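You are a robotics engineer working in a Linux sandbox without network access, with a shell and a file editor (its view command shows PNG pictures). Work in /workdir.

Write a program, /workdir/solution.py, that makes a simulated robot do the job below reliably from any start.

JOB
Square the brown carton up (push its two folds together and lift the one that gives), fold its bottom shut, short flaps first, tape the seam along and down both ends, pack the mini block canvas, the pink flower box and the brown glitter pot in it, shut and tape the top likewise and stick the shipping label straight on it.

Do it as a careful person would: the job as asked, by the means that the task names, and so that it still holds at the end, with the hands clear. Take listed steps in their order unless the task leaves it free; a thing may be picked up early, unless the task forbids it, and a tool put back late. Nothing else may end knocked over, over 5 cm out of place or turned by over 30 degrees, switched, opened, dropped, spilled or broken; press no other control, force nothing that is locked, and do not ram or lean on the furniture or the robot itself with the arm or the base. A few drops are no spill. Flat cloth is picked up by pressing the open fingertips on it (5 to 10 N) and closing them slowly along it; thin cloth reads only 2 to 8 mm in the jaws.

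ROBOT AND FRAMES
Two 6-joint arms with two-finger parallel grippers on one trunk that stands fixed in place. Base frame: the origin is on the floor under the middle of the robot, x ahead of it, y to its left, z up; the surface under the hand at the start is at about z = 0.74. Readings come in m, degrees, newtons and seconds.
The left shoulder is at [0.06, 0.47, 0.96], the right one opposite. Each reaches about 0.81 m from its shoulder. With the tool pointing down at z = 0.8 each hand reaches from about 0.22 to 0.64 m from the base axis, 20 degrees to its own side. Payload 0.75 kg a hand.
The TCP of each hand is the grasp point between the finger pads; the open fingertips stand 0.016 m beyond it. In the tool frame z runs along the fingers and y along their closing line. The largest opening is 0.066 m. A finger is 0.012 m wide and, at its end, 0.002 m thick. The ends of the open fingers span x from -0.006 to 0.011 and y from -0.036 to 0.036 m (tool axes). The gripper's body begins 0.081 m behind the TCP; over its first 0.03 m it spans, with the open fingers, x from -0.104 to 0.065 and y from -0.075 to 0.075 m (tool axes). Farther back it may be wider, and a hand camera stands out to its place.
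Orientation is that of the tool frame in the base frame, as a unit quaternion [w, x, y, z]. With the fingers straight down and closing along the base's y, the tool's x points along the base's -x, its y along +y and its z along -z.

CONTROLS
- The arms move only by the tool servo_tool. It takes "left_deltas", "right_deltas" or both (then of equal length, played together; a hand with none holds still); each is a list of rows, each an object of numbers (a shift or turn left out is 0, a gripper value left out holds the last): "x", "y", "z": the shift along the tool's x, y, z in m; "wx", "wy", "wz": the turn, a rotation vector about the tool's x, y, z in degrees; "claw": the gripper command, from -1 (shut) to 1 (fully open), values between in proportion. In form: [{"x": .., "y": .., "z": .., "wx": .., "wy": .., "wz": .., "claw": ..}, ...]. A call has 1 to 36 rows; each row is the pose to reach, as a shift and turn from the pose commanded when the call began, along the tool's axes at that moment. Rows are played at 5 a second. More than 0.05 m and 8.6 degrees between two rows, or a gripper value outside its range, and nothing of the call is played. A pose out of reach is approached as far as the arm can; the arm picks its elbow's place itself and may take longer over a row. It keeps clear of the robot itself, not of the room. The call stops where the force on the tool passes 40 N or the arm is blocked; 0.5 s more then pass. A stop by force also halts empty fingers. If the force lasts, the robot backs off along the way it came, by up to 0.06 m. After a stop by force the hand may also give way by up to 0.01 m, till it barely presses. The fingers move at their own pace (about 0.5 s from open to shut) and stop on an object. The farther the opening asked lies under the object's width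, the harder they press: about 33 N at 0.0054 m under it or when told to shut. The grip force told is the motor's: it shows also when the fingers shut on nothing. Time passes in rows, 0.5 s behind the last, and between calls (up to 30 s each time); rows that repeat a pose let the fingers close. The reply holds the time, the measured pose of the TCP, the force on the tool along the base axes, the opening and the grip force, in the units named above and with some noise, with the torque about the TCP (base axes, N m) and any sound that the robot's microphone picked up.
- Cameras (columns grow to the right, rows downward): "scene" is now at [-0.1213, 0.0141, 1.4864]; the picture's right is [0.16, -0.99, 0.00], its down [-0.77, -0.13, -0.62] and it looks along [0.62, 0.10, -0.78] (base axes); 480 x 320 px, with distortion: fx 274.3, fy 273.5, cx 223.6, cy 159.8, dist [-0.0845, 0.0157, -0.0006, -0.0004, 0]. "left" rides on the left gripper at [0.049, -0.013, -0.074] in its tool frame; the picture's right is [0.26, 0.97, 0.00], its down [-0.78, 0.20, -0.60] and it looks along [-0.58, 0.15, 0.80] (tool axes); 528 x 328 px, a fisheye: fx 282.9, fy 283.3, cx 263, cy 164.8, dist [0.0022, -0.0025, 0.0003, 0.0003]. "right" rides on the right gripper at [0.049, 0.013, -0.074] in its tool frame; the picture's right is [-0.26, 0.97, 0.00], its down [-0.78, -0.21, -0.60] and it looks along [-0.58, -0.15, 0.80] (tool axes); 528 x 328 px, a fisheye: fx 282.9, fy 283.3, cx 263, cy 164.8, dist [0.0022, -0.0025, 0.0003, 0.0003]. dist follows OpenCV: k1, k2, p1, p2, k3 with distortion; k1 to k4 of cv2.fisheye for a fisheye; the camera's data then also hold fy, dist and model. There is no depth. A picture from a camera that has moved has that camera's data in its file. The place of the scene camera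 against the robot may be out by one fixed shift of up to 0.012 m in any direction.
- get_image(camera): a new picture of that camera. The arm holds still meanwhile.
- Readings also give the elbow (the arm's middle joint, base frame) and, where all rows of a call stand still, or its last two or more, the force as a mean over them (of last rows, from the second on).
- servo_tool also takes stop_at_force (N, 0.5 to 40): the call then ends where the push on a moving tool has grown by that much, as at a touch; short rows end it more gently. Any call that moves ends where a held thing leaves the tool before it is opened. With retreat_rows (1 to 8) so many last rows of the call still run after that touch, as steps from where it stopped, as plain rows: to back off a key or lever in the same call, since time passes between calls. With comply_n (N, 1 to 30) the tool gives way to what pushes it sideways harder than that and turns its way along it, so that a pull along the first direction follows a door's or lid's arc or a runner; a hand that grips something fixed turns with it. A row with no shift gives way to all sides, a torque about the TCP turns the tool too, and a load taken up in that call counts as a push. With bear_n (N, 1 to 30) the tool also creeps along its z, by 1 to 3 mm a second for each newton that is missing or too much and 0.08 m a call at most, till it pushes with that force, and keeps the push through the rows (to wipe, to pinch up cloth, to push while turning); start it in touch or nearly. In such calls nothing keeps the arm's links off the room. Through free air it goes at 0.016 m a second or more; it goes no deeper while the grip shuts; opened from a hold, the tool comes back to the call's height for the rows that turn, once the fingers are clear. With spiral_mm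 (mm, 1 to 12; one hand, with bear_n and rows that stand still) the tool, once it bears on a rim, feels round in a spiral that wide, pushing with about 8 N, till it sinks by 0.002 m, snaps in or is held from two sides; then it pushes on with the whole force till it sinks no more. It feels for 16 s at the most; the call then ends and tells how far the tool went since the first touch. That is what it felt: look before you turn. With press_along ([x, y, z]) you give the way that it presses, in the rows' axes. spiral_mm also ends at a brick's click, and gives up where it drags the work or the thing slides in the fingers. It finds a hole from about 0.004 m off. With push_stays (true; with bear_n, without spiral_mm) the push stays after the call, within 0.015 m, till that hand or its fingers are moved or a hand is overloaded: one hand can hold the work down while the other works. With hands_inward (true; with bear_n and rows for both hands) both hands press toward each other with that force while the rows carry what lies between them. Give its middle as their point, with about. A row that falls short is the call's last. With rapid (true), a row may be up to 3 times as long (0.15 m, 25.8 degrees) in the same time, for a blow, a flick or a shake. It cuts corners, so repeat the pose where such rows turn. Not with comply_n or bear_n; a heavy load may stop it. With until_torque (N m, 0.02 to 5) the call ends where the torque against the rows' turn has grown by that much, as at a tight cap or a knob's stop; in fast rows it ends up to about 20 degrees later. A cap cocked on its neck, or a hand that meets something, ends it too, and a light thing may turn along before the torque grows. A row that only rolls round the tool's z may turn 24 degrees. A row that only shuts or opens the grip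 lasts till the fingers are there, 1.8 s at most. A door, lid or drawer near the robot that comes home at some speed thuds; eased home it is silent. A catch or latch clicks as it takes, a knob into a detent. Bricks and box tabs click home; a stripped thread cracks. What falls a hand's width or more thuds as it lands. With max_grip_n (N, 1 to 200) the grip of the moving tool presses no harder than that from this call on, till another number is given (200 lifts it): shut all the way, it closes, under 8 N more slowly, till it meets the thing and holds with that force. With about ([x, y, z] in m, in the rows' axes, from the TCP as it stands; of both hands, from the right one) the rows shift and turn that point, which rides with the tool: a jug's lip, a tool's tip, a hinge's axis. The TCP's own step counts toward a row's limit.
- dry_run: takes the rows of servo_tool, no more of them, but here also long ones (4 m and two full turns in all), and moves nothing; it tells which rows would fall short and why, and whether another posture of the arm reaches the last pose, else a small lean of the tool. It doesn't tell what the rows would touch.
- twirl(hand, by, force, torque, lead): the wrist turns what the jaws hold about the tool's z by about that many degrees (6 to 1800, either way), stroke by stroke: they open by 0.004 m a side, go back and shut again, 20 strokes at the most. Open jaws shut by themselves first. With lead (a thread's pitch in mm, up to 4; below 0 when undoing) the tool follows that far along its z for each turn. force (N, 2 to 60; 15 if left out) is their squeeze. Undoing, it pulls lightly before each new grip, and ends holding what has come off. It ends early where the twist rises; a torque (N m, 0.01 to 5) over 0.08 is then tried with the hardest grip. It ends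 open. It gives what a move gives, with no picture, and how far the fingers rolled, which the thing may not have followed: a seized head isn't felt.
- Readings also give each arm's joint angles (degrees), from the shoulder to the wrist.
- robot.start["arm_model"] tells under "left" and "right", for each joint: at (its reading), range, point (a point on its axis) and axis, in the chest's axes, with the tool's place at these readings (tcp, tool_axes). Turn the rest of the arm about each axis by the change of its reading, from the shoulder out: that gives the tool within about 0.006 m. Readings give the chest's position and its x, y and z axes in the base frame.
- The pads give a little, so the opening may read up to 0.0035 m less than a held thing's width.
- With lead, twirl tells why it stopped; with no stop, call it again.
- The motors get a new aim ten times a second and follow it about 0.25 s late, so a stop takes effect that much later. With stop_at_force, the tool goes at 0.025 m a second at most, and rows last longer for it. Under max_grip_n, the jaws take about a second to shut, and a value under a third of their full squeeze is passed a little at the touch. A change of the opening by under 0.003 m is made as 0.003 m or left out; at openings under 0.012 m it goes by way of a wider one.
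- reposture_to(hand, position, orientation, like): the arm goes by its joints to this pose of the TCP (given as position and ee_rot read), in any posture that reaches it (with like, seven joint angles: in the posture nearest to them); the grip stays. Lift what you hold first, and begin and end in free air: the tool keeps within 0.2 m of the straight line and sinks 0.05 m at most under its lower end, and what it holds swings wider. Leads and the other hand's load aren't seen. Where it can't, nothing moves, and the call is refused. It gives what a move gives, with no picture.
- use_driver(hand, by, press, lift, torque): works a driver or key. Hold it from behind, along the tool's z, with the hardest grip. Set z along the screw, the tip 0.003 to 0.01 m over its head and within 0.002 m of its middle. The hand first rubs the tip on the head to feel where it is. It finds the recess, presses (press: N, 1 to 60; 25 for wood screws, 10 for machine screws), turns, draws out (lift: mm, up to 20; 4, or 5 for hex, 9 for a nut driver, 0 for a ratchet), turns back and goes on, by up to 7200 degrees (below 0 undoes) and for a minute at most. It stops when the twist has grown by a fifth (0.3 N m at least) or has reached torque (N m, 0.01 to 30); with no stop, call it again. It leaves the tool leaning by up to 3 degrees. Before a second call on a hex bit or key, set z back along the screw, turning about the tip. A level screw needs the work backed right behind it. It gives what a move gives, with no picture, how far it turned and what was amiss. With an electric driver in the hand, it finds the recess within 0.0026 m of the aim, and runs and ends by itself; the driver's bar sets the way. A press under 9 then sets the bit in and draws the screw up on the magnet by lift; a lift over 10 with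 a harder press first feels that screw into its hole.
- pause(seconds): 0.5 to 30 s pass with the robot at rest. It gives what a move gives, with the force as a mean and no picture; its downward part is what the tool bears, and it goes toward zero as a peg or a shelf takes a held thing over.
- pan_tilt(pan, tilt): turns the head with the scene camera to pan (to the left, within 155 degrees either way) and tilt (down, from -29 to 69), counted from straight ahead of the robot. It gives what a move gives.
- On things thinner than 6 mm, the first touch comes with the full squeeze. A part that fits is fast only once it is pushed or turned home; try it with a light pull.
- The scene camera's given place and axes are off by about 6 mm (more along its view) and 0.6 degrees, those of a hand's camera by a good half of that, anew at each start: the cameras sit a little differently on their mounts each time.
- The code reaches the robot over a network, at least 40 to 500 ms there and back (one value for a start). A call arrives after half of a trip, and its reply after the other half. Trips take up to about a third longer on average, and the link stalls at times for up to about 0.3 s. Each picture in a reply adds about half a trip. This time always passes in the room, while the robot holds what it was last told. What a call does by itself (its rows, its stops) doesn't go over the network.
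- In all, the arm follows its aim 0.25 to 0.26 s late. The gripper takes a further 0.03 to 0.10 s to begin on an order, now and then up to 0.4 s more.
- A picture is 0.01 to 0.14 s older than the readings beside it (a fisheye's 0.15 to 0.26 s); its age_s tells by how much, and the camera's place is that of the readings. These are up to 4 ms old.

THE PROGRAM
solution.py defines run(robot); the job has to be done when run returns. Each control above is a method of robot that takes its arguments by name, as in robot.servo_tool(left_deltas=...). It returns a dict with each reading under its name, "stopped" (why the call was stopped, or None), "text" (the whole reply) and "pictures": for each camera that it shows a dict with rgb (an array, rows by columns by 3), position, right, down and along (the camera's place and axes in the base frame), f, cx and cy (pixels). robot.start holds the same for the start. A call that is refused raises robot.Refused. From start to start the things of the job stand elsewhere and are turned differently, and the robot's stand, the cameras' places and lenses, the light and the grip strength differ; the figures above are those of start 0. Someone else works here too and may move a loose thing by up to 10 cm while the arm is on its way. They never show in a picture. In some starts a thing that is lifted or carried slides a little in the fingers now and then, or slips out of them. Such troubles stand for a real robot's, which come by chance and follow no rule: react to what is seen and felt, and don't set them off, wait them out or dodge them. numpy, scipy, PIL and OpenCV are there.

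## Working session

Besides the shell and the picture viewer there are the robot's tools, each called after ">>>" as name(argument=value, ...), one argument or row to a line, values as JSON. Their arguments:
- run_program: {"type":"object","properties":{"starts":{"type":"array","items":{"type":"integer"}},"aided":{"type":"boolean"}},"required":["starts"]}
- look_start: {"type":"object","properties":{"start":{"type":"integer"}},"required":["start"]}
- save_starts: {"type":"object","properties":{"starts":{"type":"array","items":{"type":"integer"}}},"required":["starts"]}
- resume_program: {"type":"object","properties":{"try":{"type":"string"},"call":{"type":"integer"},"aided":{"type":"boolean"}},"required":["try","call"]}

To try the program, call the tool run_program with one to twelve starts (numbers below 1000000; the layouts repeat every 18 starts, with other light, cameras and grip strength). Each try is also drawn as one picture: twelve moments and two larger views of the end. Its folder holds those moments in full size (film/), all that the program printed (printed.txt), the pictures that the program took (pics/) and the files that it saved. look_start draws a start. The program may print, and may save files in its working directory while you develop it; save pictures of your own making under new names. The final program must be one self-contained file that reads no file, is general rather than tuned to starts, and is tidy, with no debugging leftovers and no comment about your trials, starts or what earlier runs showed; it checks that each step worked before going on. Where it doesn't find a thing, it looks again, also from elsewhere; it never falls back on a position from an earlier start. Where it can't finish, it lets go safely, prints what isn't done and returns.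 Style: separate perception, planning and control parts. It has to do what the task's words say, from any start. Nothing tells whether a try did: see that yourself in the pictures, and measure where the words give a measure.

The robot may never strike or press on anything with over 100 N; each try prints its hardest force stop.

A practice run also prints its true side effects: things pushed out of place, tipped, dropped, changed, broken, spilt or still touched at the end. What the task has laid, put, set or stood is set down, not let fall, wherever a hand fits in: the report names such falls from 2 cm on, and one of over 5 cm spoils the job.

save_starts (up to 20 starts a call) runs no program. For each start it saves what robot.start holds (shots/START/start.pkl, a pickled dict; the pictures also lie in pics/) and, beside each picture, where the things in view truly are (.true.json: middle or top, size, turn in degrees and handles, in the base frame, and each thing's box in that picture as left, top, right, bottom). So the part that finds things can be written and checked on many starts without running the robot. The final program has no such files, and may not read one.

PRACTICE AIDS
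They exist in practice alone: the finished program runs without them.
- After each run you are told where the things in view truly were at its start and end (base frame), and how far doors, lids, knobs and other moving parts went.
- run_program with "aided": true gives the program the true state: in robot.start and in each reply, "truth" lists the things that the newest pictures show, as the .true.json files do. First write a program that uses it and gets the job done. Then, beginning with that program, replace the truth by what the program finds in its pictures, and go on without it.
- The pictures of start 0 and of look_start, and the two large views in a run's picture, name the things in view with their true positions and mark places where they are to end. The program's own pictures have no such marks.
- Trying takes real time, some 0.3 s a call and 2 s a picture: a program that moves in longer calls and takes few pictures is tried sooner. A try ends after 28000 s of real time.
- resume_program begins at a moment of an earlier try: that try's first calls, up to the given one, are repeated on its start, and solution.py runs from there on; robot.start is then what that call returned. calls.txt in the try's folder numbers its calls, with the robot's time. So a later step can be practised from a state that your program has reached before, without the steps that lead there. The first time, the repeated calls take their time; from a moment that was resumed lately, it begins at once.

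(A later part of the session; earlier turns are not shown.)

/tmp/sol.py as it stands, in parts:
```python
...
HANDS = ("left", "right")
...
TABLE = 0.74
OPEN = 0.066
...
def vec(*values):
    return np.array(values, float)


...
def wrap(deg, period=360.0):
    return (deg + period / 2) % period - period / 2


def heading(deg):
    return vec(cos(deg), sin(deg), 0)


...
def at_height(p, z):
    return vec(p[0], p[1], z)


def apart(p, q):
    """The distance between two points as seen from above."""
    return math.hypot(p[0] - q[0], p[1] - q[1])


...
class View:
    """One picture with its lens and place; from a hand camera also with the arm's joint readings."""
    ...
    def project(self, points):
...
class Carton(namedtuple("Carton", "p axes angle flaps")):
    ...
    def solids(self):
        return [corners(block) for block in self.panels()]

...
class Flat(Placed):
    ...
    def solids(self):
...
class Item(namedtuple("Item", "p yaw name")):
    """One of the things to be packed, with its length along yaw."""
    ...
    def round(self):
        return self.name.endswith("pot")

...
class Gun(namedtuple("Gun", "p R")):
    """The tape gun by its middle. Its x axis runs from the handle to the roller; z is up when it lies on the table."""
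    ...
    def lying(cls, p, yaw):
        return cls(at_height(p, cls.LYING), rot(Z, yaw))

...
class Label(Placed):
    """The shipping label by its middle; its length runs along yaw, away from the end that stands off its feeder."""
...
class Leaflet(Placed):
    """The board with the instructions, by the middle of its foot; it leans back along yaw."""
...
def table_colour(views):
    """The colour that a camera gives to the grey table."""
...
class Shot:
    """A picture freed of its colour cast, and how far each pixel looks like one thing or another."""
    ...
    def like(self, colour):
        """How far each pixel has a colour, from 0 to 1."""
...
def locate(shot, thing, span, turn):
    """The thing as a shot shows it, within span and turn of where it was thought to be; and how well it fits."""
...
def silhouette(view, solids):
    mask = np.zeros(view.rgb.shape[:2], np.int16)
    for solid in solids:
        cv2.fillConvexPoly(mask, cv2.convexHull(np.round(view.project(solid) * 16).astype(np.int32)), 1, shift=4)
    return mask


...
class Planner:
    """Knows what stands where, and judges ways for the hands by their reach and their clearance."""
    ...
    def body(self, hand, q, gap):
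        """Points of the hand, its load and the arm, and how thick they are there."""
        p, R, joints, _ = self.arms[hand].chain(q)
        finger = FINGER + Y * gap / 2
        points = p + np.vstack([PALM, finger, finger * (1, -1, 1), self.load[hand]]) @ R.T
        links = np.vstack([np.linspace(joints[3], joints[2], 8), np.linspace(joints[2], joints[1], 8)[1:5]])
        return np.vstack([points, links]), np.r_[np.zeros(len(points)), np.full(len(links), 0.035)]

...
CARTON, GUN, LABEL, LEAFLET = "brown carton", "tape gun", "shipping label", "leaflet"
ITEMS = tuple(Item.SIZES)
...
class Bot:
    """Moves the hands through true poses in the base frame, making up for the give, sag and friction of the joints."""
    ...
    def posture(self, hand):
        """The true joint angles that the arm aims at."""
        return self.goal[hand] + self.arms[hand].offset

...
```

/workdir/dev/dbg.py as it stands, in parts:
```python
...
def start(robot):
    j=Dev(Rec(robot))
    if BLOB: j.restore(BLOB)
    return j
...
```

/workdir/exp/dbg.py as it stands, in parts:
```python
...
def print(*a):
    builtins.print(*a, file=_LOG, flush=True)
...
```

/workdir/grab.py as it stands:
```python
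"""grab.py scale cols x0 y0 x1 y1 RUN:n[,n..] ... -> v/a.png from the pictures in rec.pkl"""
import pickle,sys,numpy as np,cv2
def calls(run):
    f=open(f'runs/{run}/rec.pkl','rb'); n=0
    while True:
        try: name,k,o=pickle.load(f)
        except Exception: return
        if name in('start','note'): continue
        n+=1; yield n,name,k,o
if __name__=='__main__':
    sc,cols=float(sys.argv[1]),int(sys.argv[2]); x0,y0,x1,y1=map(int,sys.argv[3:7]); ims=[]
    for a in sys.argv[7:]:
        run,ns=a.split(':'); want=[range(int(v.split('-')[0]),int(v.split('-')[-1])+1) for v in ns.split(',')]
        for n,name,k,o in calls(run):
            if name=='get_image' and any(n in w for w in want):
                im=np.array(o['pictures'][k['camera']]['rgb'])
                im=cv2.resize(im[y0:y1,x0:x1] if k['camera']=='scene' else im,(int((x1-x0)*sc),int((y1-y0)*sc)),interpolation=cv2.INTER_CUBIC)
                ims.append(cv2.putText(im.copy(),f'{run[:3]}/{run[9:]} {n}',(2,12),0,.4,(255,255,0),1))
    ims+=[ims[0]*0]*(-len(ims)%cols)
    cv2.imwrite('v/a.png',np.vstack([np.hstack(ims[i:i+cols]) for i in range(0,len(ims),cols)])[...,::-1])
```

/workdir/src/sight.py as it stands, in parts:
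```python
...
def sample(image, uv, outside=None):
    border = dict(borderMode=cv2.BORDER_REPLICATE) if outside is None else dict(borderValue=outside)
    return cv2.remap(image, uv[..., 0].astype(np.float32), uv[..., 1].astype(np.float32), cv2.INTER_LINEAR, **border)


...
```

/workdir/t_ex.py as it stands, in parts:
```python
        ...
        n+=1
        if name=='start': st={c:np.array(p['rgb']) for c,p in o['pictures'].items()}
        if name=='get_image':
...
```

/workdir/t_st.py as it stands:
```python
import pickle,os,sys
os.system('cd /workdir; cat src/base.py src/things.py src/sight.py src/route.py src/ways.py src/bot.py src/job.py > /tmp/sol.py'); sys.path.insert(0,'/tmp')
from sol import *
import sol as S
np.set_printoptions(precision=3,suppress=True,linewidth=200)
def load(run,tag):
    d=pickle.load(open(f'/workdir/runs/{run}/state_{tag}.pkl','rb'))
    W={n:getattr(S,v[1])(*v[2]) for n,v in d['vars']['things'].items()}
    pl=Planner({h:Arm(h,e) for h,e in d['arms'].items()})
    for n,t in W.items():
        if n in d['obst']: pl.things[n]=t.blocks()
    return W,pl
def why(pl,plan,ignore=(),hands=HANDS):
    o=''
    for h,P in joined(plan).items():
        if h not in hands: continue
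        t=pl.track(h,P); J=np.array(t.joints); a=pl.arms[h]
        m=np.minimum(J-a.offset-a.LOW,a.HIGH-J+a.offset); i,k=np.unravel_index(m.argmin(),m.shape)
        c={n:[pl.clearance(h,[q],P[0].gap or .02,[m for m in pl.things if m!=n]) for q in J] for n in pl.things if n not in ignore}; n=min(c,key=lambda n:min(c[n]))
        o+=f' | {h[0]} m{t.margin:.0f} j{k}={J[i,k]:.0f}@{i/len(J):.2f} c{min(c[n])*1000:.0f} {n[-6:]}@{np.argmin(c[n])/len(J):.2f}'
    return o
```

```bash
cd /workdir; sed -n 1,96p src/sight.py; sed -n 209,265p src/sight.py; python3 grab.py 1.6 2 0 0 480 320 117_start113:54,63
```

```text
# ======================================================================================
# Perception
# ======================================================================================

def ramp(values, low, high):
    return np.clip((values - low) / (high - low), 0, 1)


def sample(image, uv, outside=None):
    border = dict(borderMode=cv2.BORDER_REPLICATE) if outside is None else dict(borderValue=outside)
    return cv2.remap(image, uv[..., 0].astype(np.float32), uv[..., 1].astype(np.float32), cv2.INTER_LINEAR, **border)


def filled(likeness, reach):
    """A likeness with the dents and holes of its patches filled, as far as they lie near the patches."""
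    mask = (likeness > 0.5).astype(np.uint8)
    near = cv2.dilate(mask, np.ones((reach, reach), np.uint8))
    for contour in cv2.findContours(mask, cv2.RETR_EXTERNAL, cv2.CHAIN_APPROX_SIMPLE)[0]:
        cv2.fillConvexPoly(mask, cv2.convexHull(contour), 1)
    return np.maximum(likeness, cv2.erode(mask, np.ones((3, 3), np.uint8)) * near)


def level_grid(centre, half, cell):
    """Points of a level square; rows run along x and columns along y."""
    steps = np.arange(-round(half / cell), round(half / cell) + 1) * cell
    return centre + steps[:, None, None] * X + steps[None, :, None] * Y


def table_colour(views):
    """The colour that a camera gives to the grey table."""
    ground = level_grid(vec(0.48, -0.17, TABLE), 0.36, 0.005)[36:-36]
    logs = np.log(np.vstack([sample(v.rgb, v.project(ground), 0).reshape(-1, 3) for v in views]) + 1.0)
    logs = logs[(logs.min(1) > math.log(60)) & (logs.max(1) < math.log(235))]
    warmth = logs[:, 0] - logs[:, 2]
    counts, edges = np.histogram(warmth, 40, (-0.8, 1.2))
    counts = np.convolve(counts, [1, 2, 1], "same")
    peaks = [k for k in range(1, 39) if counts[k] >= max(counts[k - 1], counts[k + 1], 0.3 * counts.max())]
    return np.exp(np.median(logs[np.abs(warmth - edges[peaks[0]] - 0.025) < 0.1], axis=0))


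class Shot:
    """A picture freed of its colour cast, and how far each pixel looks like one thing or another."""

    GREY = 140.0

    def __init__(self, view, table, arms=()):
        """arms: points of the robot that may hide things, and how thick it is there."""
        self.view = view
        self.rgb = cv2.GaussianBlur(view.rgb.astype(np.float32), (0, 0), 0.6) * (self.GREY / table).astype(np.float32)
        logs = np.log(self.rgb + 6)
        self.light = logs.mean(2) - math.log(self.GREY + 6)
        self.warmth = logs[..., 0] - logs[..., 2]
        self.redness = logs[..., 0] - logs[..., 1]
        black = (self.rgb.max(2) < 78) & (np.abs(self.warmth) < 0.38) & (np.abs(self.redness) < 0.22)
        size = 9 if view.fisheye else 3
        black = cv2.morphologyEx(black.astype(np.uint8), cv2.MORPH_OPEN, np.ones((size, size), np.uint8))
        self.known = 1 - cv2.dilate(black, np.ones((3, 3), np.uint8)).astype(np.float32)
        self.behind_arms = np.zeros_like(black)
        for points, thick in arms:
            depths = (points - view.p) @ view.R[:, 2]
            for uv, radius in zip(view.project(points), view.f[0] * (thick + 0.02) / np.maximum(depths, 0.1)):
                cv2.circle(self.behind_arms, np.clip(uv, -1e4, 1e4).round().astype(int).tolist(), round(radius), 1, -1)

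    def like(self, colour):
        """How far each pixel has a colour, from 0 to 1."""
        light, warmth, redness = self.light, self.warmth, self.redness
        if colour == "card":
            return ramp(warmth, 0.25, 0.45) * ramp(redness, 0.6, 0.45)
        if colour == "teal":
            teal, flower = ramp(warmth, -0.08, -0.22) * ramp(redness, -0.05, -0.2), ramp(redness - 0.6 * warmth, 0.02, 0.08)
            return np.maximum(filled(teal, 61 if self.view.fisheye else 21), 0.5 * flower)
        if colour == "pink":
            pink = ramp(redness - 0.4 * warmth, 0.01, 0.05) * ramp(warmth, 0.55, 0.4) * ramp(warmth, -0.05, 0.03)
            return np.maximum(pink, ramp(light, 0.2, 0.35) * (1.0 if self.view.fisheye else 0.5))
        if colour == "orange":
            return ramp(redness - 0.35 * warmth, 0.04, 0.1) * ramp(warmth, 0.45, 0.65) * ramp(redness, 0.7, 0.55)
        if colour == "red":
            return ramp(redness - 0.5 * warmth, 0.1, 0.3) * ramp(redness, 0.3, 0.5)
        if colour == "board":
            return cv2.morphologyEx(ramp(light, 0.15, 0.3), cv2.MORPH_CLOSE, np.ones((21, 21), np.uint8))
        return ramp(light, -0.5, 0.3) if self.view.fisheye else ramp(light, 0.1, 0.35)

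    def masked(self, colour):
        """The same shot with nothing taken as seen round the arms, except for a colour; and deep shadows as seen."""
        shot = copy.copy(self)
        if colour in ("card", "teal") and self.behind_arms.any():
            shot.known = np.maximum(self.known, 1 - cv2.dilate(self.behind_arms, np.ones((15, 15), np.uint8)))
        shot.known = shot.known * np.maximum(1 - self.behind_arms, self.like(colour) > 0.5)
        return shot

    def unmasked(self):
        """The same shot with its black parts, mostly the robot's own, taken as seen."""
        shot = copy.copy(self)
        shot.known = np.ones_like(self.known)
        return shot

def search(shot, thing, span, turns, ring=0.016):
    """The thing, shifted by up to span and turned by one of turns, where it fits best; and how well, at most 1."""
    view, best = shot.view, (thing, -1.0)
    centre = np.vstack(thing.solids()).mean(0)
    cell = 0.004 if span > 0.05 or thing.colour == "card" else 0.002

    def cast(solid):
        return view.p + (solid - view.p) * ((centre[2] - view.p[2]) / np.minimum(solid[:, 2:] - view.p[2], -0.02))

    shadows = [[cast(solid) - centre for solid in thing.nudged((0, 0, turn)).solids()] for turn in turns]
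    n = math.ceil((min(0.6, max(np.abs(solid).max() for solids in shadows for solid in solids)) + ring) / cell)
    m = round(span / cell)
    signed = sample((2 * shot.like(thing.colour) - 1) * shot.known, view.project(level_grid(centre, (n + m) * cell, cell)), 0)
    kernel = cv2.getStructuringElement(cv2.MORPH_ELLIPSE, (2 * round(ring / cell) + 1,) * 2)
    for turn, solids in zip(turns, shadows):
        mask = np.zeros((2 * n + 1, 2 * n + 1), np.uint8)
        for solid in solids:
            cv2.fillConvexPoly(mask, cv2.convexHull(np.round((solid[:, 1::-1] / cell + n) * 16).astype(np.int32)), 1, shift=4)
        around = cv2.dilate(mask, kernel) - mask
        template = (0.6 * mask / mask.sum() - 0.4 * around / max(1, around.sum())).astype(np.float32)
        _, score, _, (j, i) = cv2.minMaxLoc(cv2.matchTemplate(signed.astype(np.float32), template, cv2.TM_CCORR))
        if score > best[1]:
            best = thing.nudged(((i - m) * cell, (j - m) * cell, turn)), score
    return best


def locate(shot, thing, span, turn):
    """The thing as a shot shows it, within span and turn of where it was thought to be; and how well it fits."""
    shot = shot.unmasked() if isinstance(thing, Label) else shot.masked(thing.colour)
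    if isinstance(thing, Item) and thing.round:
        turn = 0
    expected = thing
    if span > 0.04:
        thing, _ = search(shot, thing, span, np.linspace(-turn, turn, 2 * math.ceil(turn / 8) + 1))
        span, turn = 0.02, min(turn, 8)
    thing, score = search(shot, thing, span, np.linspace(-turn, turn, 2 * math.ceil(turn / 3) + 1))
    if thing.colour == "card" and favours(shot, thing, expected) < 0.1:
        thing = expected
    observer = watch_outline(shot, shot.like(thing.colour), lambda x: thing.nudged(x).solids())
    spread = (0.01, 0.01, 4, 8) if isinstance(thing, Carton) and thing.up == "back" else (0.01, 0.01, 4)
    x, _ = adjust([observer], spread, (8, 5, 3) if shot.view.fisheye else (4, 3, 2))
    return thing.nudged(x), score


def silhouette(view, solids):
    mask = np.zeros(view.rgb.shape[:2], np.int16)
    for solid in solids:
        cv2.fillConvexPoly(mask, cv2.convexHull(np.round(view.project(solid) * 16).astype(np.int32)), 1, shift=4)
    return mask


def favours(shot, thing, rival):
    """How far a shot shows a thing rather than its rival, from -1 to 1, judged by where the two differ."""
    weights = (silhouette(shot.view, thing.solids()) - silhouette(shot.view, rival.solids())) * shot.known
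    return (weights * (2 * shot.like(thing.colour) - 1)).sum() / (np.abs(weights).sum() + 20)
```

View /workdir/v/a.png

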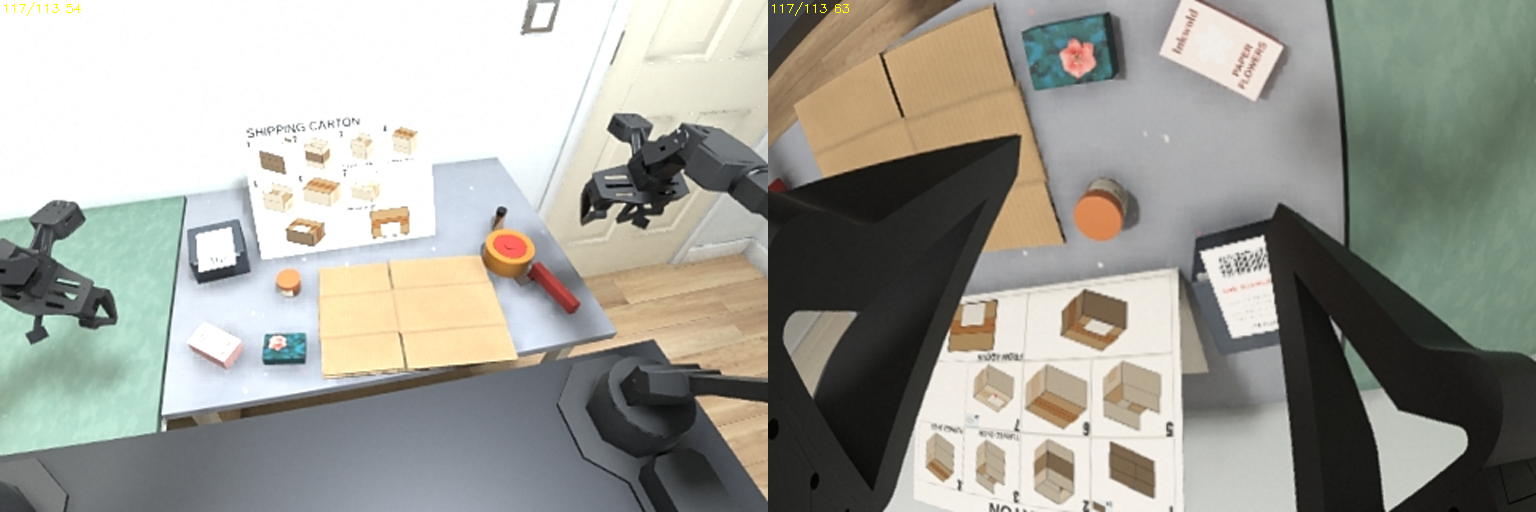

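>>> save_starts(
  starts=[119,120,121,122,123,124,125,126,127,128,129,130,131,132,133,134,135,136,137,138],
)

```text
shots/119: start.pkl, pics/000_scene.true.json, pics/000_right.true.json, pics/000_left.true.json
shots/120: start.pkl, pics/000_scene.true.json, pics/000_right.true.json, pics/000_left.true.json
shots/121: start.pkl, pics/000_scene.true.json, pics/000_right.true.json, pics/000_left.true.json
shots/122: start.pkl, pics/000_scene.true.json, pics/000_right.true.json, pics/000_left.true.json
shots/123: start.pkl, pics/000_scene.true.json, pics/000_right.true.json, pics/000_left.true.json
shots/124: start.pkl, pics/000_scene.true.json, pics/000_right.true.json, pics/000_left.true.json
shots/125: start.pkl, pics/000_scene.true.json, pics/000_right.true.json, pics/000_left.true.json
shots/126: start.pkl, pics/000_scene.true.json, pics/000_right.true.json, pics/000_left.true.json
shots/127: start.pkl, pics/000_scene.true.json, pics/000_right.true.json, pics/000_left.true.json
shots/128: start.pkl, pics/000_scene.true.json, pics/000_right.true.json, pics/000_left.true.json
shots/129: start.pkl, pics/000_scene.true.json, pics/000_right.true.json, pics/000_left.true.json
shots/130: start.pkl, pics/000_scene.true.json, pics/000_right.true.json, pics/000_left.true.json
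shots/131: start.pkl, pics/000_scene.true.json, pics/000_right.true.json, pics/000_left.true.json
shots/132: start.pkl, pics/000_scene.true.json, pics/000_right.true.json, pics/000_left.true.json
shots/133: start.pkl, pics/000_scene.true.json, pics/000_right.true.json, pics/000_left.true.json
shots/134: start.pkl, pics/000_scene.true.json, pics/000_right.true.json, pics/000_left.true.json
shots/135: start.pkl, pics/000_scene.true.json, pics/000_right.true.json, pics/000_left.true.json
shots/136: start.pkl, pics/000_scene.true.json, pics/000_right.true.json, pics/000_left.true.json
shots/137: start.pkl, pics/000_scene.true.json, pics/000_right.true.json, pics/000_left.true.json
shots/138: start.pkl, pics/000_scene.true.json, pics/000_right.true.json, pics/000_left.true.json
```

>>> save_starts(
  starts=[139,140,141,142,143,144,145,146,147,148,149,150,151,152,153,154,155,156,157,158],
)

```text
shots/139: start.pkl, pics/000_scene.true.json, pics/000_right.true.json, pics/000_left.true.json
shots/140: start.pkl, pics/000_scene.true.json, pics/000_right.true.json, pics/000_left.true.json
shots/141: start.pkl, pics/000_scene.true.json, pics/000_right.true.json, pics/000_left.true.json
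shots/142: start.pkl, pics/000_scene.true.json, pics/000_right.true.json, pics/000_left.true.json
shots/143: start.pkl, pics/000_scene.true.json, pics/000_right.true.json, pics/000_left.true.json
shots/144: start.pkl, pics/000_scene.true.json, pics/000_right.true.json, pics/000_left.true.json
shots/145: start.pkl, pics/000_scene.true.json, pics/000_right.true.json, pics/000_left.true.json
shots/146: start.pkl, pics/000_scene.true.json, pics/000_right.true.json, pics/000_left.true.json
shots/147: start.pkl, pics/000_scene.true.json, pics/000_right.true.json, pics/000_left.true.json
shots/148: start.pkl, pics/000_scene.true.json, pics/000_right.true.json, pics/000_left.true.json
shots/149: start.pkl, pics/000_scene.true.json, pics/000_right.true.json, pics/000_left.true.json
shots/150: start.pkl, pics/000_scene.true.json, pics/000_right.true.json, pics/000_left.true.json
shots/151: start.pkl, pics/000_scene.true.json, pics/000_right.true.json, pics/000_left.true.json
shots/152: start.pkl, pics/000_scene.true.json, pics/000_right.true.json, pics/000_left.true.json
shots/153: start.pkl, pics/000_scene.true.json, pics/000_right.true.json, pics/000_left.true.json
shots/154: start.pkl, pics/000_scene.true.json, pics/000_right.true.json, pics/000_left.true.json
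shots/155: start.pkl, pics/000_scene.true.json, pics/000_right.true.json, pics/000_left.true.json
shots/156: start.pkl, pics/000_scene.true.json, pics/000_right.true.json, pics/000_left.true.json
shots/157: start.pkl, pics/000_scene.true.json, pics/000_right.true.json, pics/000_left.true.json
shots/158: start.pkl, pics/000_scene.true.json, pics/000_right.true.json, pics/000_left.true.json
```

>>> save_starts(
  starts=[159,160,161,162,163,164,165,166,167,168,169,170,171,172,173,174,175,176,177,178],
)

```text
shots/159: start.pkl, pics/000_scene.true.json, pics/000_right.true.json, pics/000_left.true.json
shots/160: start.pkl, pics/000_scene.true.json, pics/000_right.true.json, pics/000_left.true.json
shots/161: start.pkl, pics/000_scene.true.json, pics/000_right.true.json, pics/000_left.true.json
shots/162: start.pkl, pics/000_scene.true.json, pics/000_right.true.json, pics/000_left.true.json
shots/163: start.pkl, pics/000_scene.true.json, pics/000_right.true.json, pics/000_left.true.json
shots/164: start.pkl, pics/000_scene.true.json, pics/000_right.true.json, pics/000_left.true.json
shots/165: start.pkl, pics/000_scene.true.json, pics/000_right.true.json, pics/000_left.true.json
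shots/166: start.pkl, pics/000_scene.true.json, pics/000_right.true.json, pics/000_left.true.json
shots/167: start.pkl, pics/000_scene.true.json, pics/000_right.true.json, pics/000_left.true.json
shots/168: start.pkl, pics/000_scene.true.json, pics/000_right.true.json, pics/000_left.true.json
shots/169: start.pkl, pics/000_scene.true.json, pics/000_right.true.json, pics/000_left.true.json
shots/170: start.pkl, pics/000_scene.true.json, pics/000_right.true.json, pics/000_left.true.json
shots/171: start.pkl, pics/000_scene.true.json, pics/000_right.true.json, pics/000_left.true.json
shots/172: start.pkl, pics/000_scene.true.json, pics/000_right.true.json, pics/000_left.true.json
shots/173: start.pkl, pics/000_scene.true.json, pics/000_right.true.json, pics/000_left.true.json
shots/174: start.pkl, pics/000_scene.true.json, pics/000_right.true.json, pics/000_left.true.json
shots/175: start.pkl, pics/000_scene.true.json, pics/000_right.true.json, pics/000_left.true.json
shots/176: start.pkl, pics/000_scene.true.json, pics/000_right.true.json, pics/000_left.true.json
shots/177: start.pkl, pics/000_scene.true.json, pics/000_right.true.json, pics/000_left.true.json
shots/178: start.pkl, pics/000_scene.true.json, pics/000_right.true.json, pics/000_left.true.json
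```

>>> save_starts(
  starts=[179,180,181,182,183,184,185,186,187,188,189,190,191,192,193,194,195,196,197,198],
)

```text
shots/179: start.pkl, pics/000_scene.true.json, pics/000_right.true.json, pics/000_left.true.json
shots/180: start.pkl, pics/000_scene.true.json, pics/000_right.true.json, pics/000_left.true.json
shots/181: start.pkl, pics/000_scene.true.json, pics/000_right.true.json, pics/000_left.true.json
shots/182: start.pkl, pics/000_scene.true.json, pics/000_right.true.json, pics/000_left.true.json
shots/183: start.pkl, pics/000_scene.true.json, pics/000_right.true.json, pics/000_left.true.json
shots/184: start.pkl, pics/000_scene.true.json, pics/000_right.true.json, pics/000_left.true.json
shots/185: start.pkl, pics/000_scene.true.json, pics/000_right.true.json, pics/000_left.true.json
shots/186: start.pkl, pics/000_scene.true.json, pics/000_right.true.json, pics/000_left.true.json
shots/187: start.pkl, pics/000_scene.true.json, pics/000_right.true.json, pics/000_left.true.json
shots/188: start.pkl, pics/000_scene.true.json, pics/000_right.true.json, pics/000_left.true.json
shots/189: start.pkl, pics/000_scene.true.json, pics/000_right.true.json, pics/000_left.true.json
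shots/190: start.pkl, pics/000_scene.true.json, pics/000_right.true.json, pics/000_left.true.json
shots/191: start.pkl, pics/000_scene.true.json, pics/000_right.true.json, pics/000_left.true.json
shots/192: start.pkl, pics/000_scene.true.json, pics/000_right.true.json, pics/000_left.true.json
shots/193: start.pkl, pics/000_scene.true.json, pics/000_right.true.json, pics/000_left.true.json
shots/194: start.pkl, pics/000_scene.true.json, pics/000_right.true.json, pics/000_left.true.json
shots/195: start.pkl, pics/000_scene.true.json, pics/000_right.true.json, pics/000_left.true.json
shots/196: start.pkl, pics/000_scene.true.json, pics/000_right.true.json, pics/000_left.true.json
shots/197: start.pkl, pics/000_scene.true.json, pics/000_right.true.json, pics/000_left.true.json
shots/198: start.pkl, pics/000_scene.true.json, pics/000_right.true.json, pics/000_left.true.json
```

```bash
cd /workdir && cat > t_ex2.py <<'EOF'
from t_st import *
import glob
L={c:[] for c in('left','right','scene')}
for s in [33]+list(range(100,199))+list(range(18)):
    d=pickle.load(open(f'shots/{s}/start.pkl','rb'))
    for c,p in d['pictures'].items():
        im=np.array(p['rgb']); L[c].append((im.mean(),s,(im.min(2)>250).mean()*100,im))
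ims=[]
for c,v in L.items():
    v.sort(key=lambda a:a[0]); print(c,'median',round(v[len(v)//2][0]),'dark',[(s,round(m)) for m,s,_,_ in v[:6]],'bright',[(s,round(m),round(f)) for m,s,f,_ in v[::-1][:8]])
    ims.append(np.hstack([cv2.putText(cv2.resize(im,(200,130),interpolation=cv2.INTER_AREA),str(s),(2,12),0,.45,(255,0,0),1) for m,s,f,im in v[:3]+v[-5:]]))
cv2.imwrite('v/a.png',np.vstack(ims)[...,::-1])
EOF
python3 t_ex2.py
```

```text
left median 125 dark [(177, 48), (155, 91), (190, 98), (124, 100), (111, 101), (194, 105)] bright [(183, 160, 10), (137, 155, 8), (174, 154, 4), (33, 153, 10), (2, 149, 6), (173, 149, 6), (185, 148, 6), (122, 146, 2)]
right median 128 dark [(135, 96), (103, 108), (140, 108), (3, 109), (11, 111), (198, 111)] bright [(33, 212, 58), (144, 167, 14), (185, 153, 9), (108, 152, 10), (156, 152, 10), (14, 145, 9), (113, 145, 7), (145, 144, 9)]
scene median 124 dark [(149, 97), (105, 99), (4, 99), (172, 100), (16, 101), (111, 102)] bright [(113, 171, 24), (109, 154, 7), (140, 152, 2), (112, 151, 0), (164, 146, 0), (131, 146, 1), (167, 145, 0), (174, 144, 0)]
```

View /workdir/v/a.png

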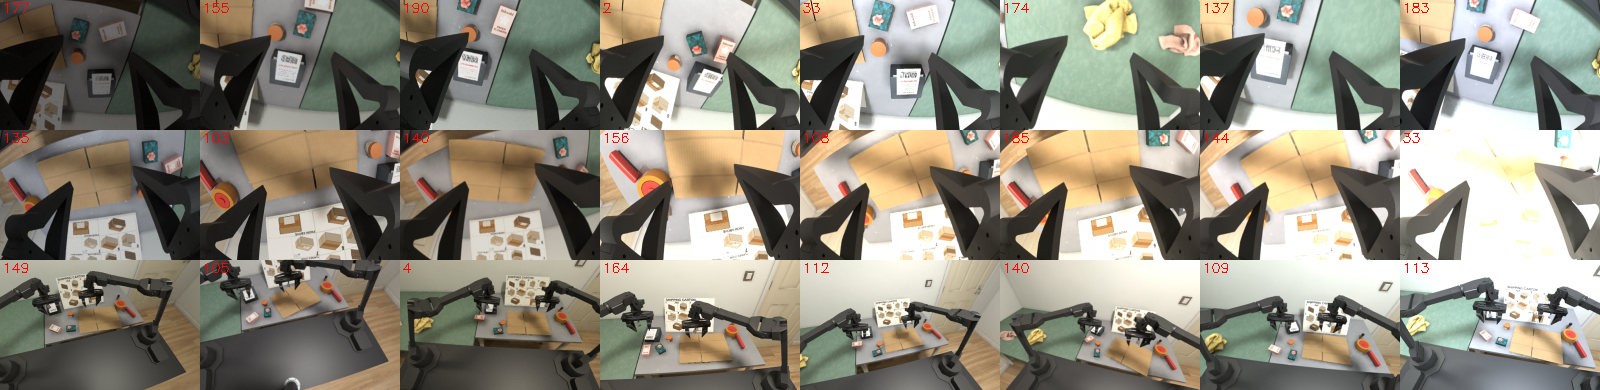

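```bash
cd /workdir; cat > t_ex3.py <<'EOF'
"""scores of locate on saved starts' scene pictures"""
from t_st import *
import json
from multiprocessing import Pool
class R0: pass
def one(s):
    d=pickle.load(open(f'shots/{s}/start.pkl','rb')); r=R0(); r.start=d; b=Bot(r); pl=Planner(b.arms); out=[]
    for cam in CAMS:
        v=View(d['pictures'][cam],None); T={t['name']:t for t in json.load(open(f'shots/{s}/pics/000_{cam}.true.json'))}
        try: tab=table_colour([v])
        except Exception as e: out.append((cam,'table',s,-1,0,0,0)); continue
        sh=Shot(v,tab,[pl.body(h,b.posture(h),OPEN) for h in HANDS] if cam=='scene' else ())
        for n in ITEMS+(LABEL,'red tape gun','carton leaflet'):
            t=T.get(n)
            if not t: continue
            c=vec(*t['centre'])
            th=Item(at_height(c,TABLE),t['yaw']+90,n) if n in ITEMS else Label(at_height(c,Label.FED),t['yaw']+90) if n==LABEL else Gun.lying(c,t['yaw']) if 'gun' in n else Leaflet(at_height(c-heading(t['yaw']+90)*.0965,TABLE),t['yaw']+90)
            m=silhouette(v,th.solids())
            if cam=='scene' and (m*sh.behind_arms).sum()>(.1 if 'leaf' not in n else .6)*m.sum(): continue
            uv=v.project(np.vstack(th.solids()))
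            if uv.min()<5 or (uv>np.array(v.rgb.shape[1::-1])-5).any() or cam!='scene' and (m*(1-sh.known)).sum()>.3*m.sum(): continue
            f,sc=locate(sh,th,.12 if cam=='scene' else .06,24); out.append((cam,n,s,sc,apart(f.p,th.p)*1000,tab.mean(),abs(wrap(f.yaw-th.yaw,180))))
    return out
CAMS=sys.argv[1].split(',')
if __name__=='__main__':
    R=sum(Pool(2).map(one,[int(a) for a in sys.argv[2:]] or list(range(100,199))),[])
    for key in sorted({r[:2] for r in R}):
        v=sorted([r for r in R if r[:2]==key],key=lambda r:r[3])
        print(key[0],key[1][-6:],len(v),f'med {v[len(v)//2][3]:.2f} maxerr {max(r[4] for r in v):.0f} turn {max(r[6] for r in v):.0f} worst',' '.join(f'{r[2]}:{r[3]:.2f}/{r[4]:.0f}mm/t{r[5]:.0f}' for r in v[:6]))
EOF
time python3 t_ex3.py scene,left
```

```text
multiprocessing.pool.RemoteTraceback: 
"""
Traceback (most recent call last):
  File "/workdir/t_ex3.py", line 9, in one
    v=View(d['pictures'][cam],None); T={t['name']:t for t in json.load(open(f'shots/{s}/pics/000_{cam}.true.json'))}
                                        ~^^^^^^^^
TypeError: string indices must be integers, not 'str'
"""

The above exception was the direct cause of the following exception:

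Traceback (most recent call last):
  File "/workdir/t_ex3.py", line 26, in <module>
    R=sum(Pool(2).map(one,[int(a) for a in sys.argv[2:]] or list(range(100,199))),[])
          ~~~~~~~~~~~^^^^^^^^^^^^^^^^^^^^^^^^^^^^^^^^^^^^^^^^^^^^^^^^^^^^^^^^^^^^
TypeError: string indices must be integers, not 'str'

real	0m0.636s
user	0m0.725s
sys	0m0.096s
```

```bash
cd /workdir && python3 -c "
import json;d=json.load(open('shots/100/pics/000_scene.true.json'));print(list(d))" ; sed -i "s/true.json'))}/true.json'))['things']}/" t_ex3.py; export OMP_NUM_THREADS=1 OPENBLAS_NUM_THREADS=1; time python3 t_ex3.py scene,left 2>&1 | tail -n 14
```

```text
['time_s', 'things']
numpy/_core/fromnumeric.py:3860: RuntimeWarning: Mean of empty slice.
  return _methods._mean(a, axis=axis, dtype=dtype,
numpy/_core/_methods.py:136: RuntimeWarning: invalid value encountered in divide
  ret = um.true_divide(
left er pot 60 med 0.79 maxerr 38 turn 0 worst 167:0.24/18mm/t201 183:0.32/20mm/t171 170:0.39/13mm/t169 137:0.47/6mm/t173 171:0.49/13mm/t197 176:0.55/9mm/t194
left canvas 42 med 0.85 maxerr 37 turn 7 worst 102:0.69/4mm/t184 133:0.70/14mm/t161 192:0.71/6mm/t185 156:0.72/10mm/t165 146:0.72/18mm/t175 120:0.75/3mm/t165
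left er box 73 med 0.66 maxerr 45 turn 11 worst 185:-0.03/14mm/t207 179:0.06/16mm/t200 159:0.23/14mm/t195 167:0.26/17mm/t201 176:0.32/7mm/t194 149:0.34/19mm/t190
left  label 94 med 0.79 maxerr 48 turn 9 worst 108:0.60/21mm/t176 182:0.62/19mm/t187 137:0.62/10mm/t173 126:0.63/44mm/t171 167:0.63/23mm/t201 106:0.63/38mm/t187
scene er pot 88 med 0.77 maxerr 87 turn 0 worst 113:0.19/87mm/t197 156:0.63/13mm/t164 184:0.64/13mm/t131 146:0.65/17mm/t154 126:0.68/13mm/t150 192:0.70/10mm/t172
scene eaflet 27 med 0.39 maxerr 101 turn 33 worst 113:0.15/9mm/t197 131:0.32/44mm/t174 163:0.34/19mm/t155 167:0.35/41mm/t145 145:0.36/86mm/t156 110:0.37/22mm/t157
scene canvas 99 med 0.75 maxerr 27 turn 10 worst 119:0.58/7mm/t153 169:0.58/21mm/t145 155:0.59/7mm/t142 182:0.60/11mm/t160 137:0.61/11mm/t184 191:0.63/17mm/t168
scene er box 94 med 0.64 maxerr 33 turn 13 worst 113:0.38/14mm/t197 137:0.40/12mm/t184 179:0.42/13mm/t180 188:0.44/15mm/t165 196:0.45/17mm/t143 131:0.46/5mm/t174
scene pe gun 26 med 0.78 maxerr 25 turn 2 worst 156:0.72/13mm/t164 114:0.72/13mm/t154 112:0.72/6mm/t166 192:0.73/23mm/t172 196:0.74/22mm/t143 186:0.74/5mm/t146
scene  label 18 med 0.82 maxerr 35 turn 1 worst 137:0.64/14mm/t184 179:0.74/15mm/t180 117:0.77/35mm/t178 176:0.77/20mm/t178 174:0.78/21mm/t160 110:0.81/15mm/t157
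real	0m11.396s
user	0m21.168s
sys	0m0.534s
```

```bash
cd /workdir && cat > t_ex4.py <<'EOF'
from t_st import *
import json
cols=[]
for a in sys.argv[1:]:
    s,cam,key=a.split(':'); d=pickle.load(open(f'shots/{s}/start.pkl','rb')); v=View(d['pictures'][cam],None); T={t['name']:t for t in json.load(open(f'shots/{s}/pics/000_{cam}.true.json'))['things']}
    n=[n for n in ITEMS if key in n][0]; t=T[n]; th=Item(at_height(vec(*t['centre']),TABLE),t['yaw']+90,n); tab=table_colour([v]); sh=Shot(v,tab)
    u=v.project(vec(*t['centre'])[None])[0]; r=55 if cam!='scene' else 24
    crop=lambda im: cv2.resize(cv2.getRectSubPix(im,(2*r,2*r),tuple(map(float,u))),(150,150),interpolation=cv2.INTER_NEAREST)
    cols.append(np.vstack([cv2.putText(crop(v.rgb),s,(2,12),0,.45,(255,0,0),1),crop(np.dstack([(sh.like(th.colour)*255).astype(np.uint8)]*3))])); print(a,tab.round(),end=' ')
cv2.imwrite('v/a.png',np.hstack(cols)[...,::-1])
EOF
python3 t_ex4.py 185:left:pink 179:left:pink 159:left:pink 176:left:pink 113:scene:pink 137:scene:pink 167:left:pot 183:left:pot 137:left:pot 113:scene:pot
```

```text
185:left:pink [205. 207. 210.] 179:left:pink [197. 199. 205.] 159:left:pink [200. 195. 190.] 176:left:pink [190. 191. 202.] 113:scene:pink [190. 196. 206.] 137:scene:pink [185. 183. 183.] 167:left:pot [205. 202. 197.] 183:left:pot [162. 169. 181.] 137:left:pot [169. 173. 176.] 113:scene:pot [190. 196. 206.] 
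```

View /workdir/v/a.png

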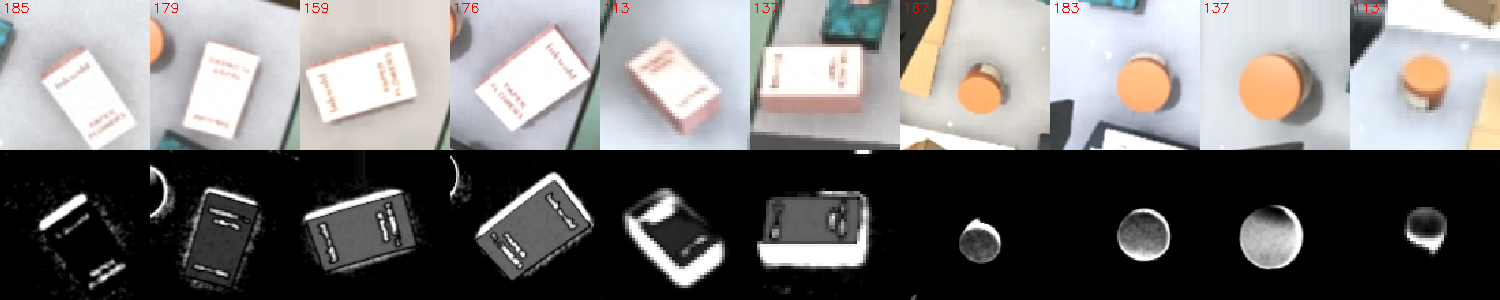

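```bash
cd /workdir && for k in 'er box\*' 'er pot\*' 'canvas\*' 'pe gun\*' 'er box ' 'er pot ' ' label ' 'pe gun '; do echo -n "$k: "; grep -E "see n=[0-9]+ +$k" runs/11[1-5]*/log.txt | grep -v MISS | sed -E 's/runs\/([0-9]+)_start([0-9]+).* s(0\.[0-9]+).*/\3 \2/' | sort -n | awk '!s[$2]++' | head -6 | tr '\n' ';'; echo; done; cat > t_ex5.py <<'EOF'
from t_st import *
import json
o=[]
for s in range(100,199):
  d=pickle.load(open(f'shots/{s}/start.pkl','rb'))
  for cam in('left','scene'):
    v=View(d['pictures'][cam],None); T={t['name']:t for t in json.load(open(f'shots/{s}/pics/000_{cam}.true.json'))['things']}
    t=T.get(ITEMS[2])
    if not t or s==177: continue
    tab=table_colour([v]); sh=Shot(v,tab); th,sc=locate(sh,Item(at_height(vec(*t['centre']),TABLE),0,ITEMS[2]),.045,0)
    for k,p in (('pot',th.p+Z*.04),('card',vec(*T['brown carton back wall']['centre']) if 'brown carton back wall' in T and cam=='scene' else None)):
        if p is None: continue
        u=v.project(p[None,None]); f=[float(sample(a,u)[0,0]) for a in(sh.light,sh.redness,sh.warmth-sh.redness)]
        if f[2]>.2: o.append((k+cam,sample(v.rgb,u)[0,0,0],*f))
for k in sorted({a[0] for a in o}):
  for lo,hi in((0,200),(200,235),(235,250),(250,256)):
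    a=np.array([x[2:] for x in o if x[0]==k and lo<=x[1]<hi])
    if len(a): print(k,lo,len(a),'light,R/G,G/B',*[np.percentile(a[:,i],(0,50,100)).round(2) for i in range(3)])
EOF
python3 t_ex5.py; sed -n 266,334p src/sight.py
```

```text
er box\*: 0.49 20;0.58 29;0.59 27;0.63 26;0.63 35;0.64 22;
er pot\*: 0.68 23;0.68 25;0.68 27;0.68 35;0.69 18;0.69 19;
canvas\*: 0.49 35;0.49 8;0.52 26;0.52 27;0.55 22;0.56 23;
pe gun\*: 0.33 17;0.55 20;0.55 26;0.56 8;0.58 44;0.60 34;
er box : 0.43 32;0.45 19;0.45 34;0.46 30;0.48 25;0.49 27;
er pot : 0.66 45;0.70 18;0.71 20;0.71 25;0.73 12;0.73 22;
 label : 0.55 19;0.55 26;0.58 30;0.64 25;0.65 44;0.67 22;
pe gun : 0.33 17;0.61 23;0.62 18;0.62 25;0.62 28;0.64 27;
cardscene 0 88 light,R/G,G/B [-0.39 -0.16  0.04] [0.18 0.19 0.22] [0.31 0.35 0.38]
cardscene 200 10 light,R/G,G/B [-0.11 -0.01  0.06] [0.18 0.18 0.19] [0.32 0.33 0.34]
potleft 0 5 light,R/G,G/B [-0.73 -0.3  -0.16] [0.36 0.46 0.48] [0.38 0.45 0.46]
potleft 200 21 light,R/G,G/B [-0.29 -0.16  0.02] [0.32 0.43 0.45] [0.33 0.45 0.48]
potleft 235 19 light,R/G,G/B [-0.23 -0.14  0.05] [0.33 0.41 0.44] [0.26 0.43 0.47]
potleft 250 25 light,R/G,G/B [-0.19 -0.09  0.08] [0.3  0.36 0.45] [0.27 0.42 0.47]
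potscene 0 25 light,R/G,G/B [-0.54 -0.17 -0.11] [0.46 0.48 0.49] [0.42 0.47 0.5 ]
potscene 200 64 light,R/G,G/B [-0.3  -0.14 -0.07] [0.43 0.46 0.49] [0.44 0.47 0.5 ]
potscene 235 6 light,R/G,G/B [-0.15 -0.14 -0.09] [0.42 0.44 0.45] [0.44 0.47 0.49]
potscene 250 3 light,R/G,G/B [-0.15 -0.14 -0.08] [0.32 0.42 0.45] [0.44 0.44 0.46]
def short_flap_angle(shot, carton, side):
    """How far an upper short flap is folded in, by where its edge stands out against the far long flap; 0 if nowhere."""
    angles, radii = np.arange(15, 130, 3.0), np.linspace(0.04, 0.072, 9)
    reach = np.array([Z * cos(angle) - carton.along * side * sin(angle) for angle in angles])
    corner = carton.at(side * (END - BOARD / 2), FLANK - 2 * BOARD, SHORT_HINGE)
    light = np.median(sample(shot.light, shot.view.project(corner + reach[:, None] * radii[:, None])), axis=1)
    rise = np.exp(light[6:] - light.max()) - np.exp(light[:-6] - light.max())
    return angles[3:-3][rise.argmax()] if rise.max() > 0.08 else 0.0


def gun_slip(shot, hand, slip):
    """How the gun has slipped in a hand with this pose: arguments for Gun.held, which were slip before."""
    def gun(slip, shift=ZERO):
        return Gun.held(*slip).placed(hand.p + shift, hand.R)

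    for rival in itertools.product(np.arange(0, 0.045, 0.008), (0, 10, 20, 30), [slip[2]]):
        if favours(shot, gun(rival), gun(slip)) > 0.35:
            slip = vec(*rival)
    observer = watch_outline(shot, shot.like("red"), lambda x: gun(slip + x[:3], x[3:]).solids())
    return slip + adjust([observer], (0.01, 1.5, 3, 0.002, 0.002, 0.002), (6, 4, 3, 2))[0][:3]


def seated(shot, hand):
    """Whether the picture of a hand with this pose shows the gun's handle deep enough between its fingers."""
    tail = np.array(list(itertools.product(np.linspace(-0.095, -0.085, 5), np.linspace(-0.029, -0.024, 5), [0.004])))
    return sample(shot.like("red"), shot.view.project(Gun.held().placed(hand.p, hand.R).at(tail))[None]).mean() > 0.5


def sharpest_edge(shot, line, direction, offsets, sign):
    """At which of the offsets from a line of points the picture gets lighter (sign 1) or changes at all (0) most sharply."""
    colours = np.log(sample(shot.rgb, shot.view.project(line[:, None] + np.outer(offsets, direction)), 0) + 20)
    change = colours[:, 4:] - colours[:, :-4]
    change = change.mean(2) if sign else np.linalg.norm(change, axis=2) + 2 * np.abs(change[..., 0] - change[..., 2])
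    first = (change > np.minimum(0.25, 0.6 * change.max(1))[:, None]).argmax(1)
    near = np.abs(np.arange(change.shape[1]) - first[:, None] - 2) < 4
    return np.median(offsets[2:-2][(change * near).argmax(1)])


def off_seam(shot, carton, gun):
    """How far beyond the seam the gun's roller is, by the picture of the hand that holds it.

    Between the fingers that shows the near rim of the tape roll, and the near edge of the lid or of the left end.
    """
    across, roller = np.cross(carton.along, Z), gun.at(Gun.ROLLER) - carton.p
    if roller[2] > LID:
        edge = [carton.at(min(roller @ carton.along, END - 0.02) + by, -FLANK, LID) for by in np.linspace(-0.015, 0.015, 9)]
    else:
        edge = [carton.at(END, -FLANK, LID - z) for z in np.linspace(0.003, 0.022, 9)]
    rim = gun.at(np.linspace((0.036, -0.036, 0.025), (0.036, -0.016, 0.025), 9))
    return (roller @ across + sharpest_edge(shot, np.array(edge), -across, np.arange(-0.03, 0.035, 0.001), 0)
            - 1.6 * sharpest_edge(shot, rim, gun.R[:, 2], np.arange(-0.007, 0.02, 0.0006), 1))


def taped(shot, points, across):
    """For each of the points on the carton, whether it is more orange than the card on both sides of it."""
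    def warmth(offsets):
        return np.median(sample(shot.warmth, shot.view.project(points[:, None] + np.outer(offsets, across))), axis=1)

    side = np.linspace(0.042, 0.06, 5)
    return warmth(np.linspace(-0.012, 0.012, 7)) - (warmth(side) + warmth(-side)) / 2


def area_inside(shot, carton, colour):
    """How much of a level just above the open carton's floor shows a colour, in square metres."""
    cell = 0.002
    grid = np.array([[carton.at(s, n, 0.035 - LID) for n in np.arange(-0.075, 0.075, cell)] for s in np.arange(-0.1, 0.1, cell)])
    return sample(shot.like(colour) * shot.known, shot.view.project(grid), 0).sum() * cell ** 2

numpy/_core/fromnumeric.py:3860: RuntimeWarning: Mean of empty slice.
  return _methods._mean(a, axis=axis, dtype=dtype,
numpy/_core/_methods.py:136: RuntimeWarning: invalid value encountered in divide
  ret = um.true_divide(
```

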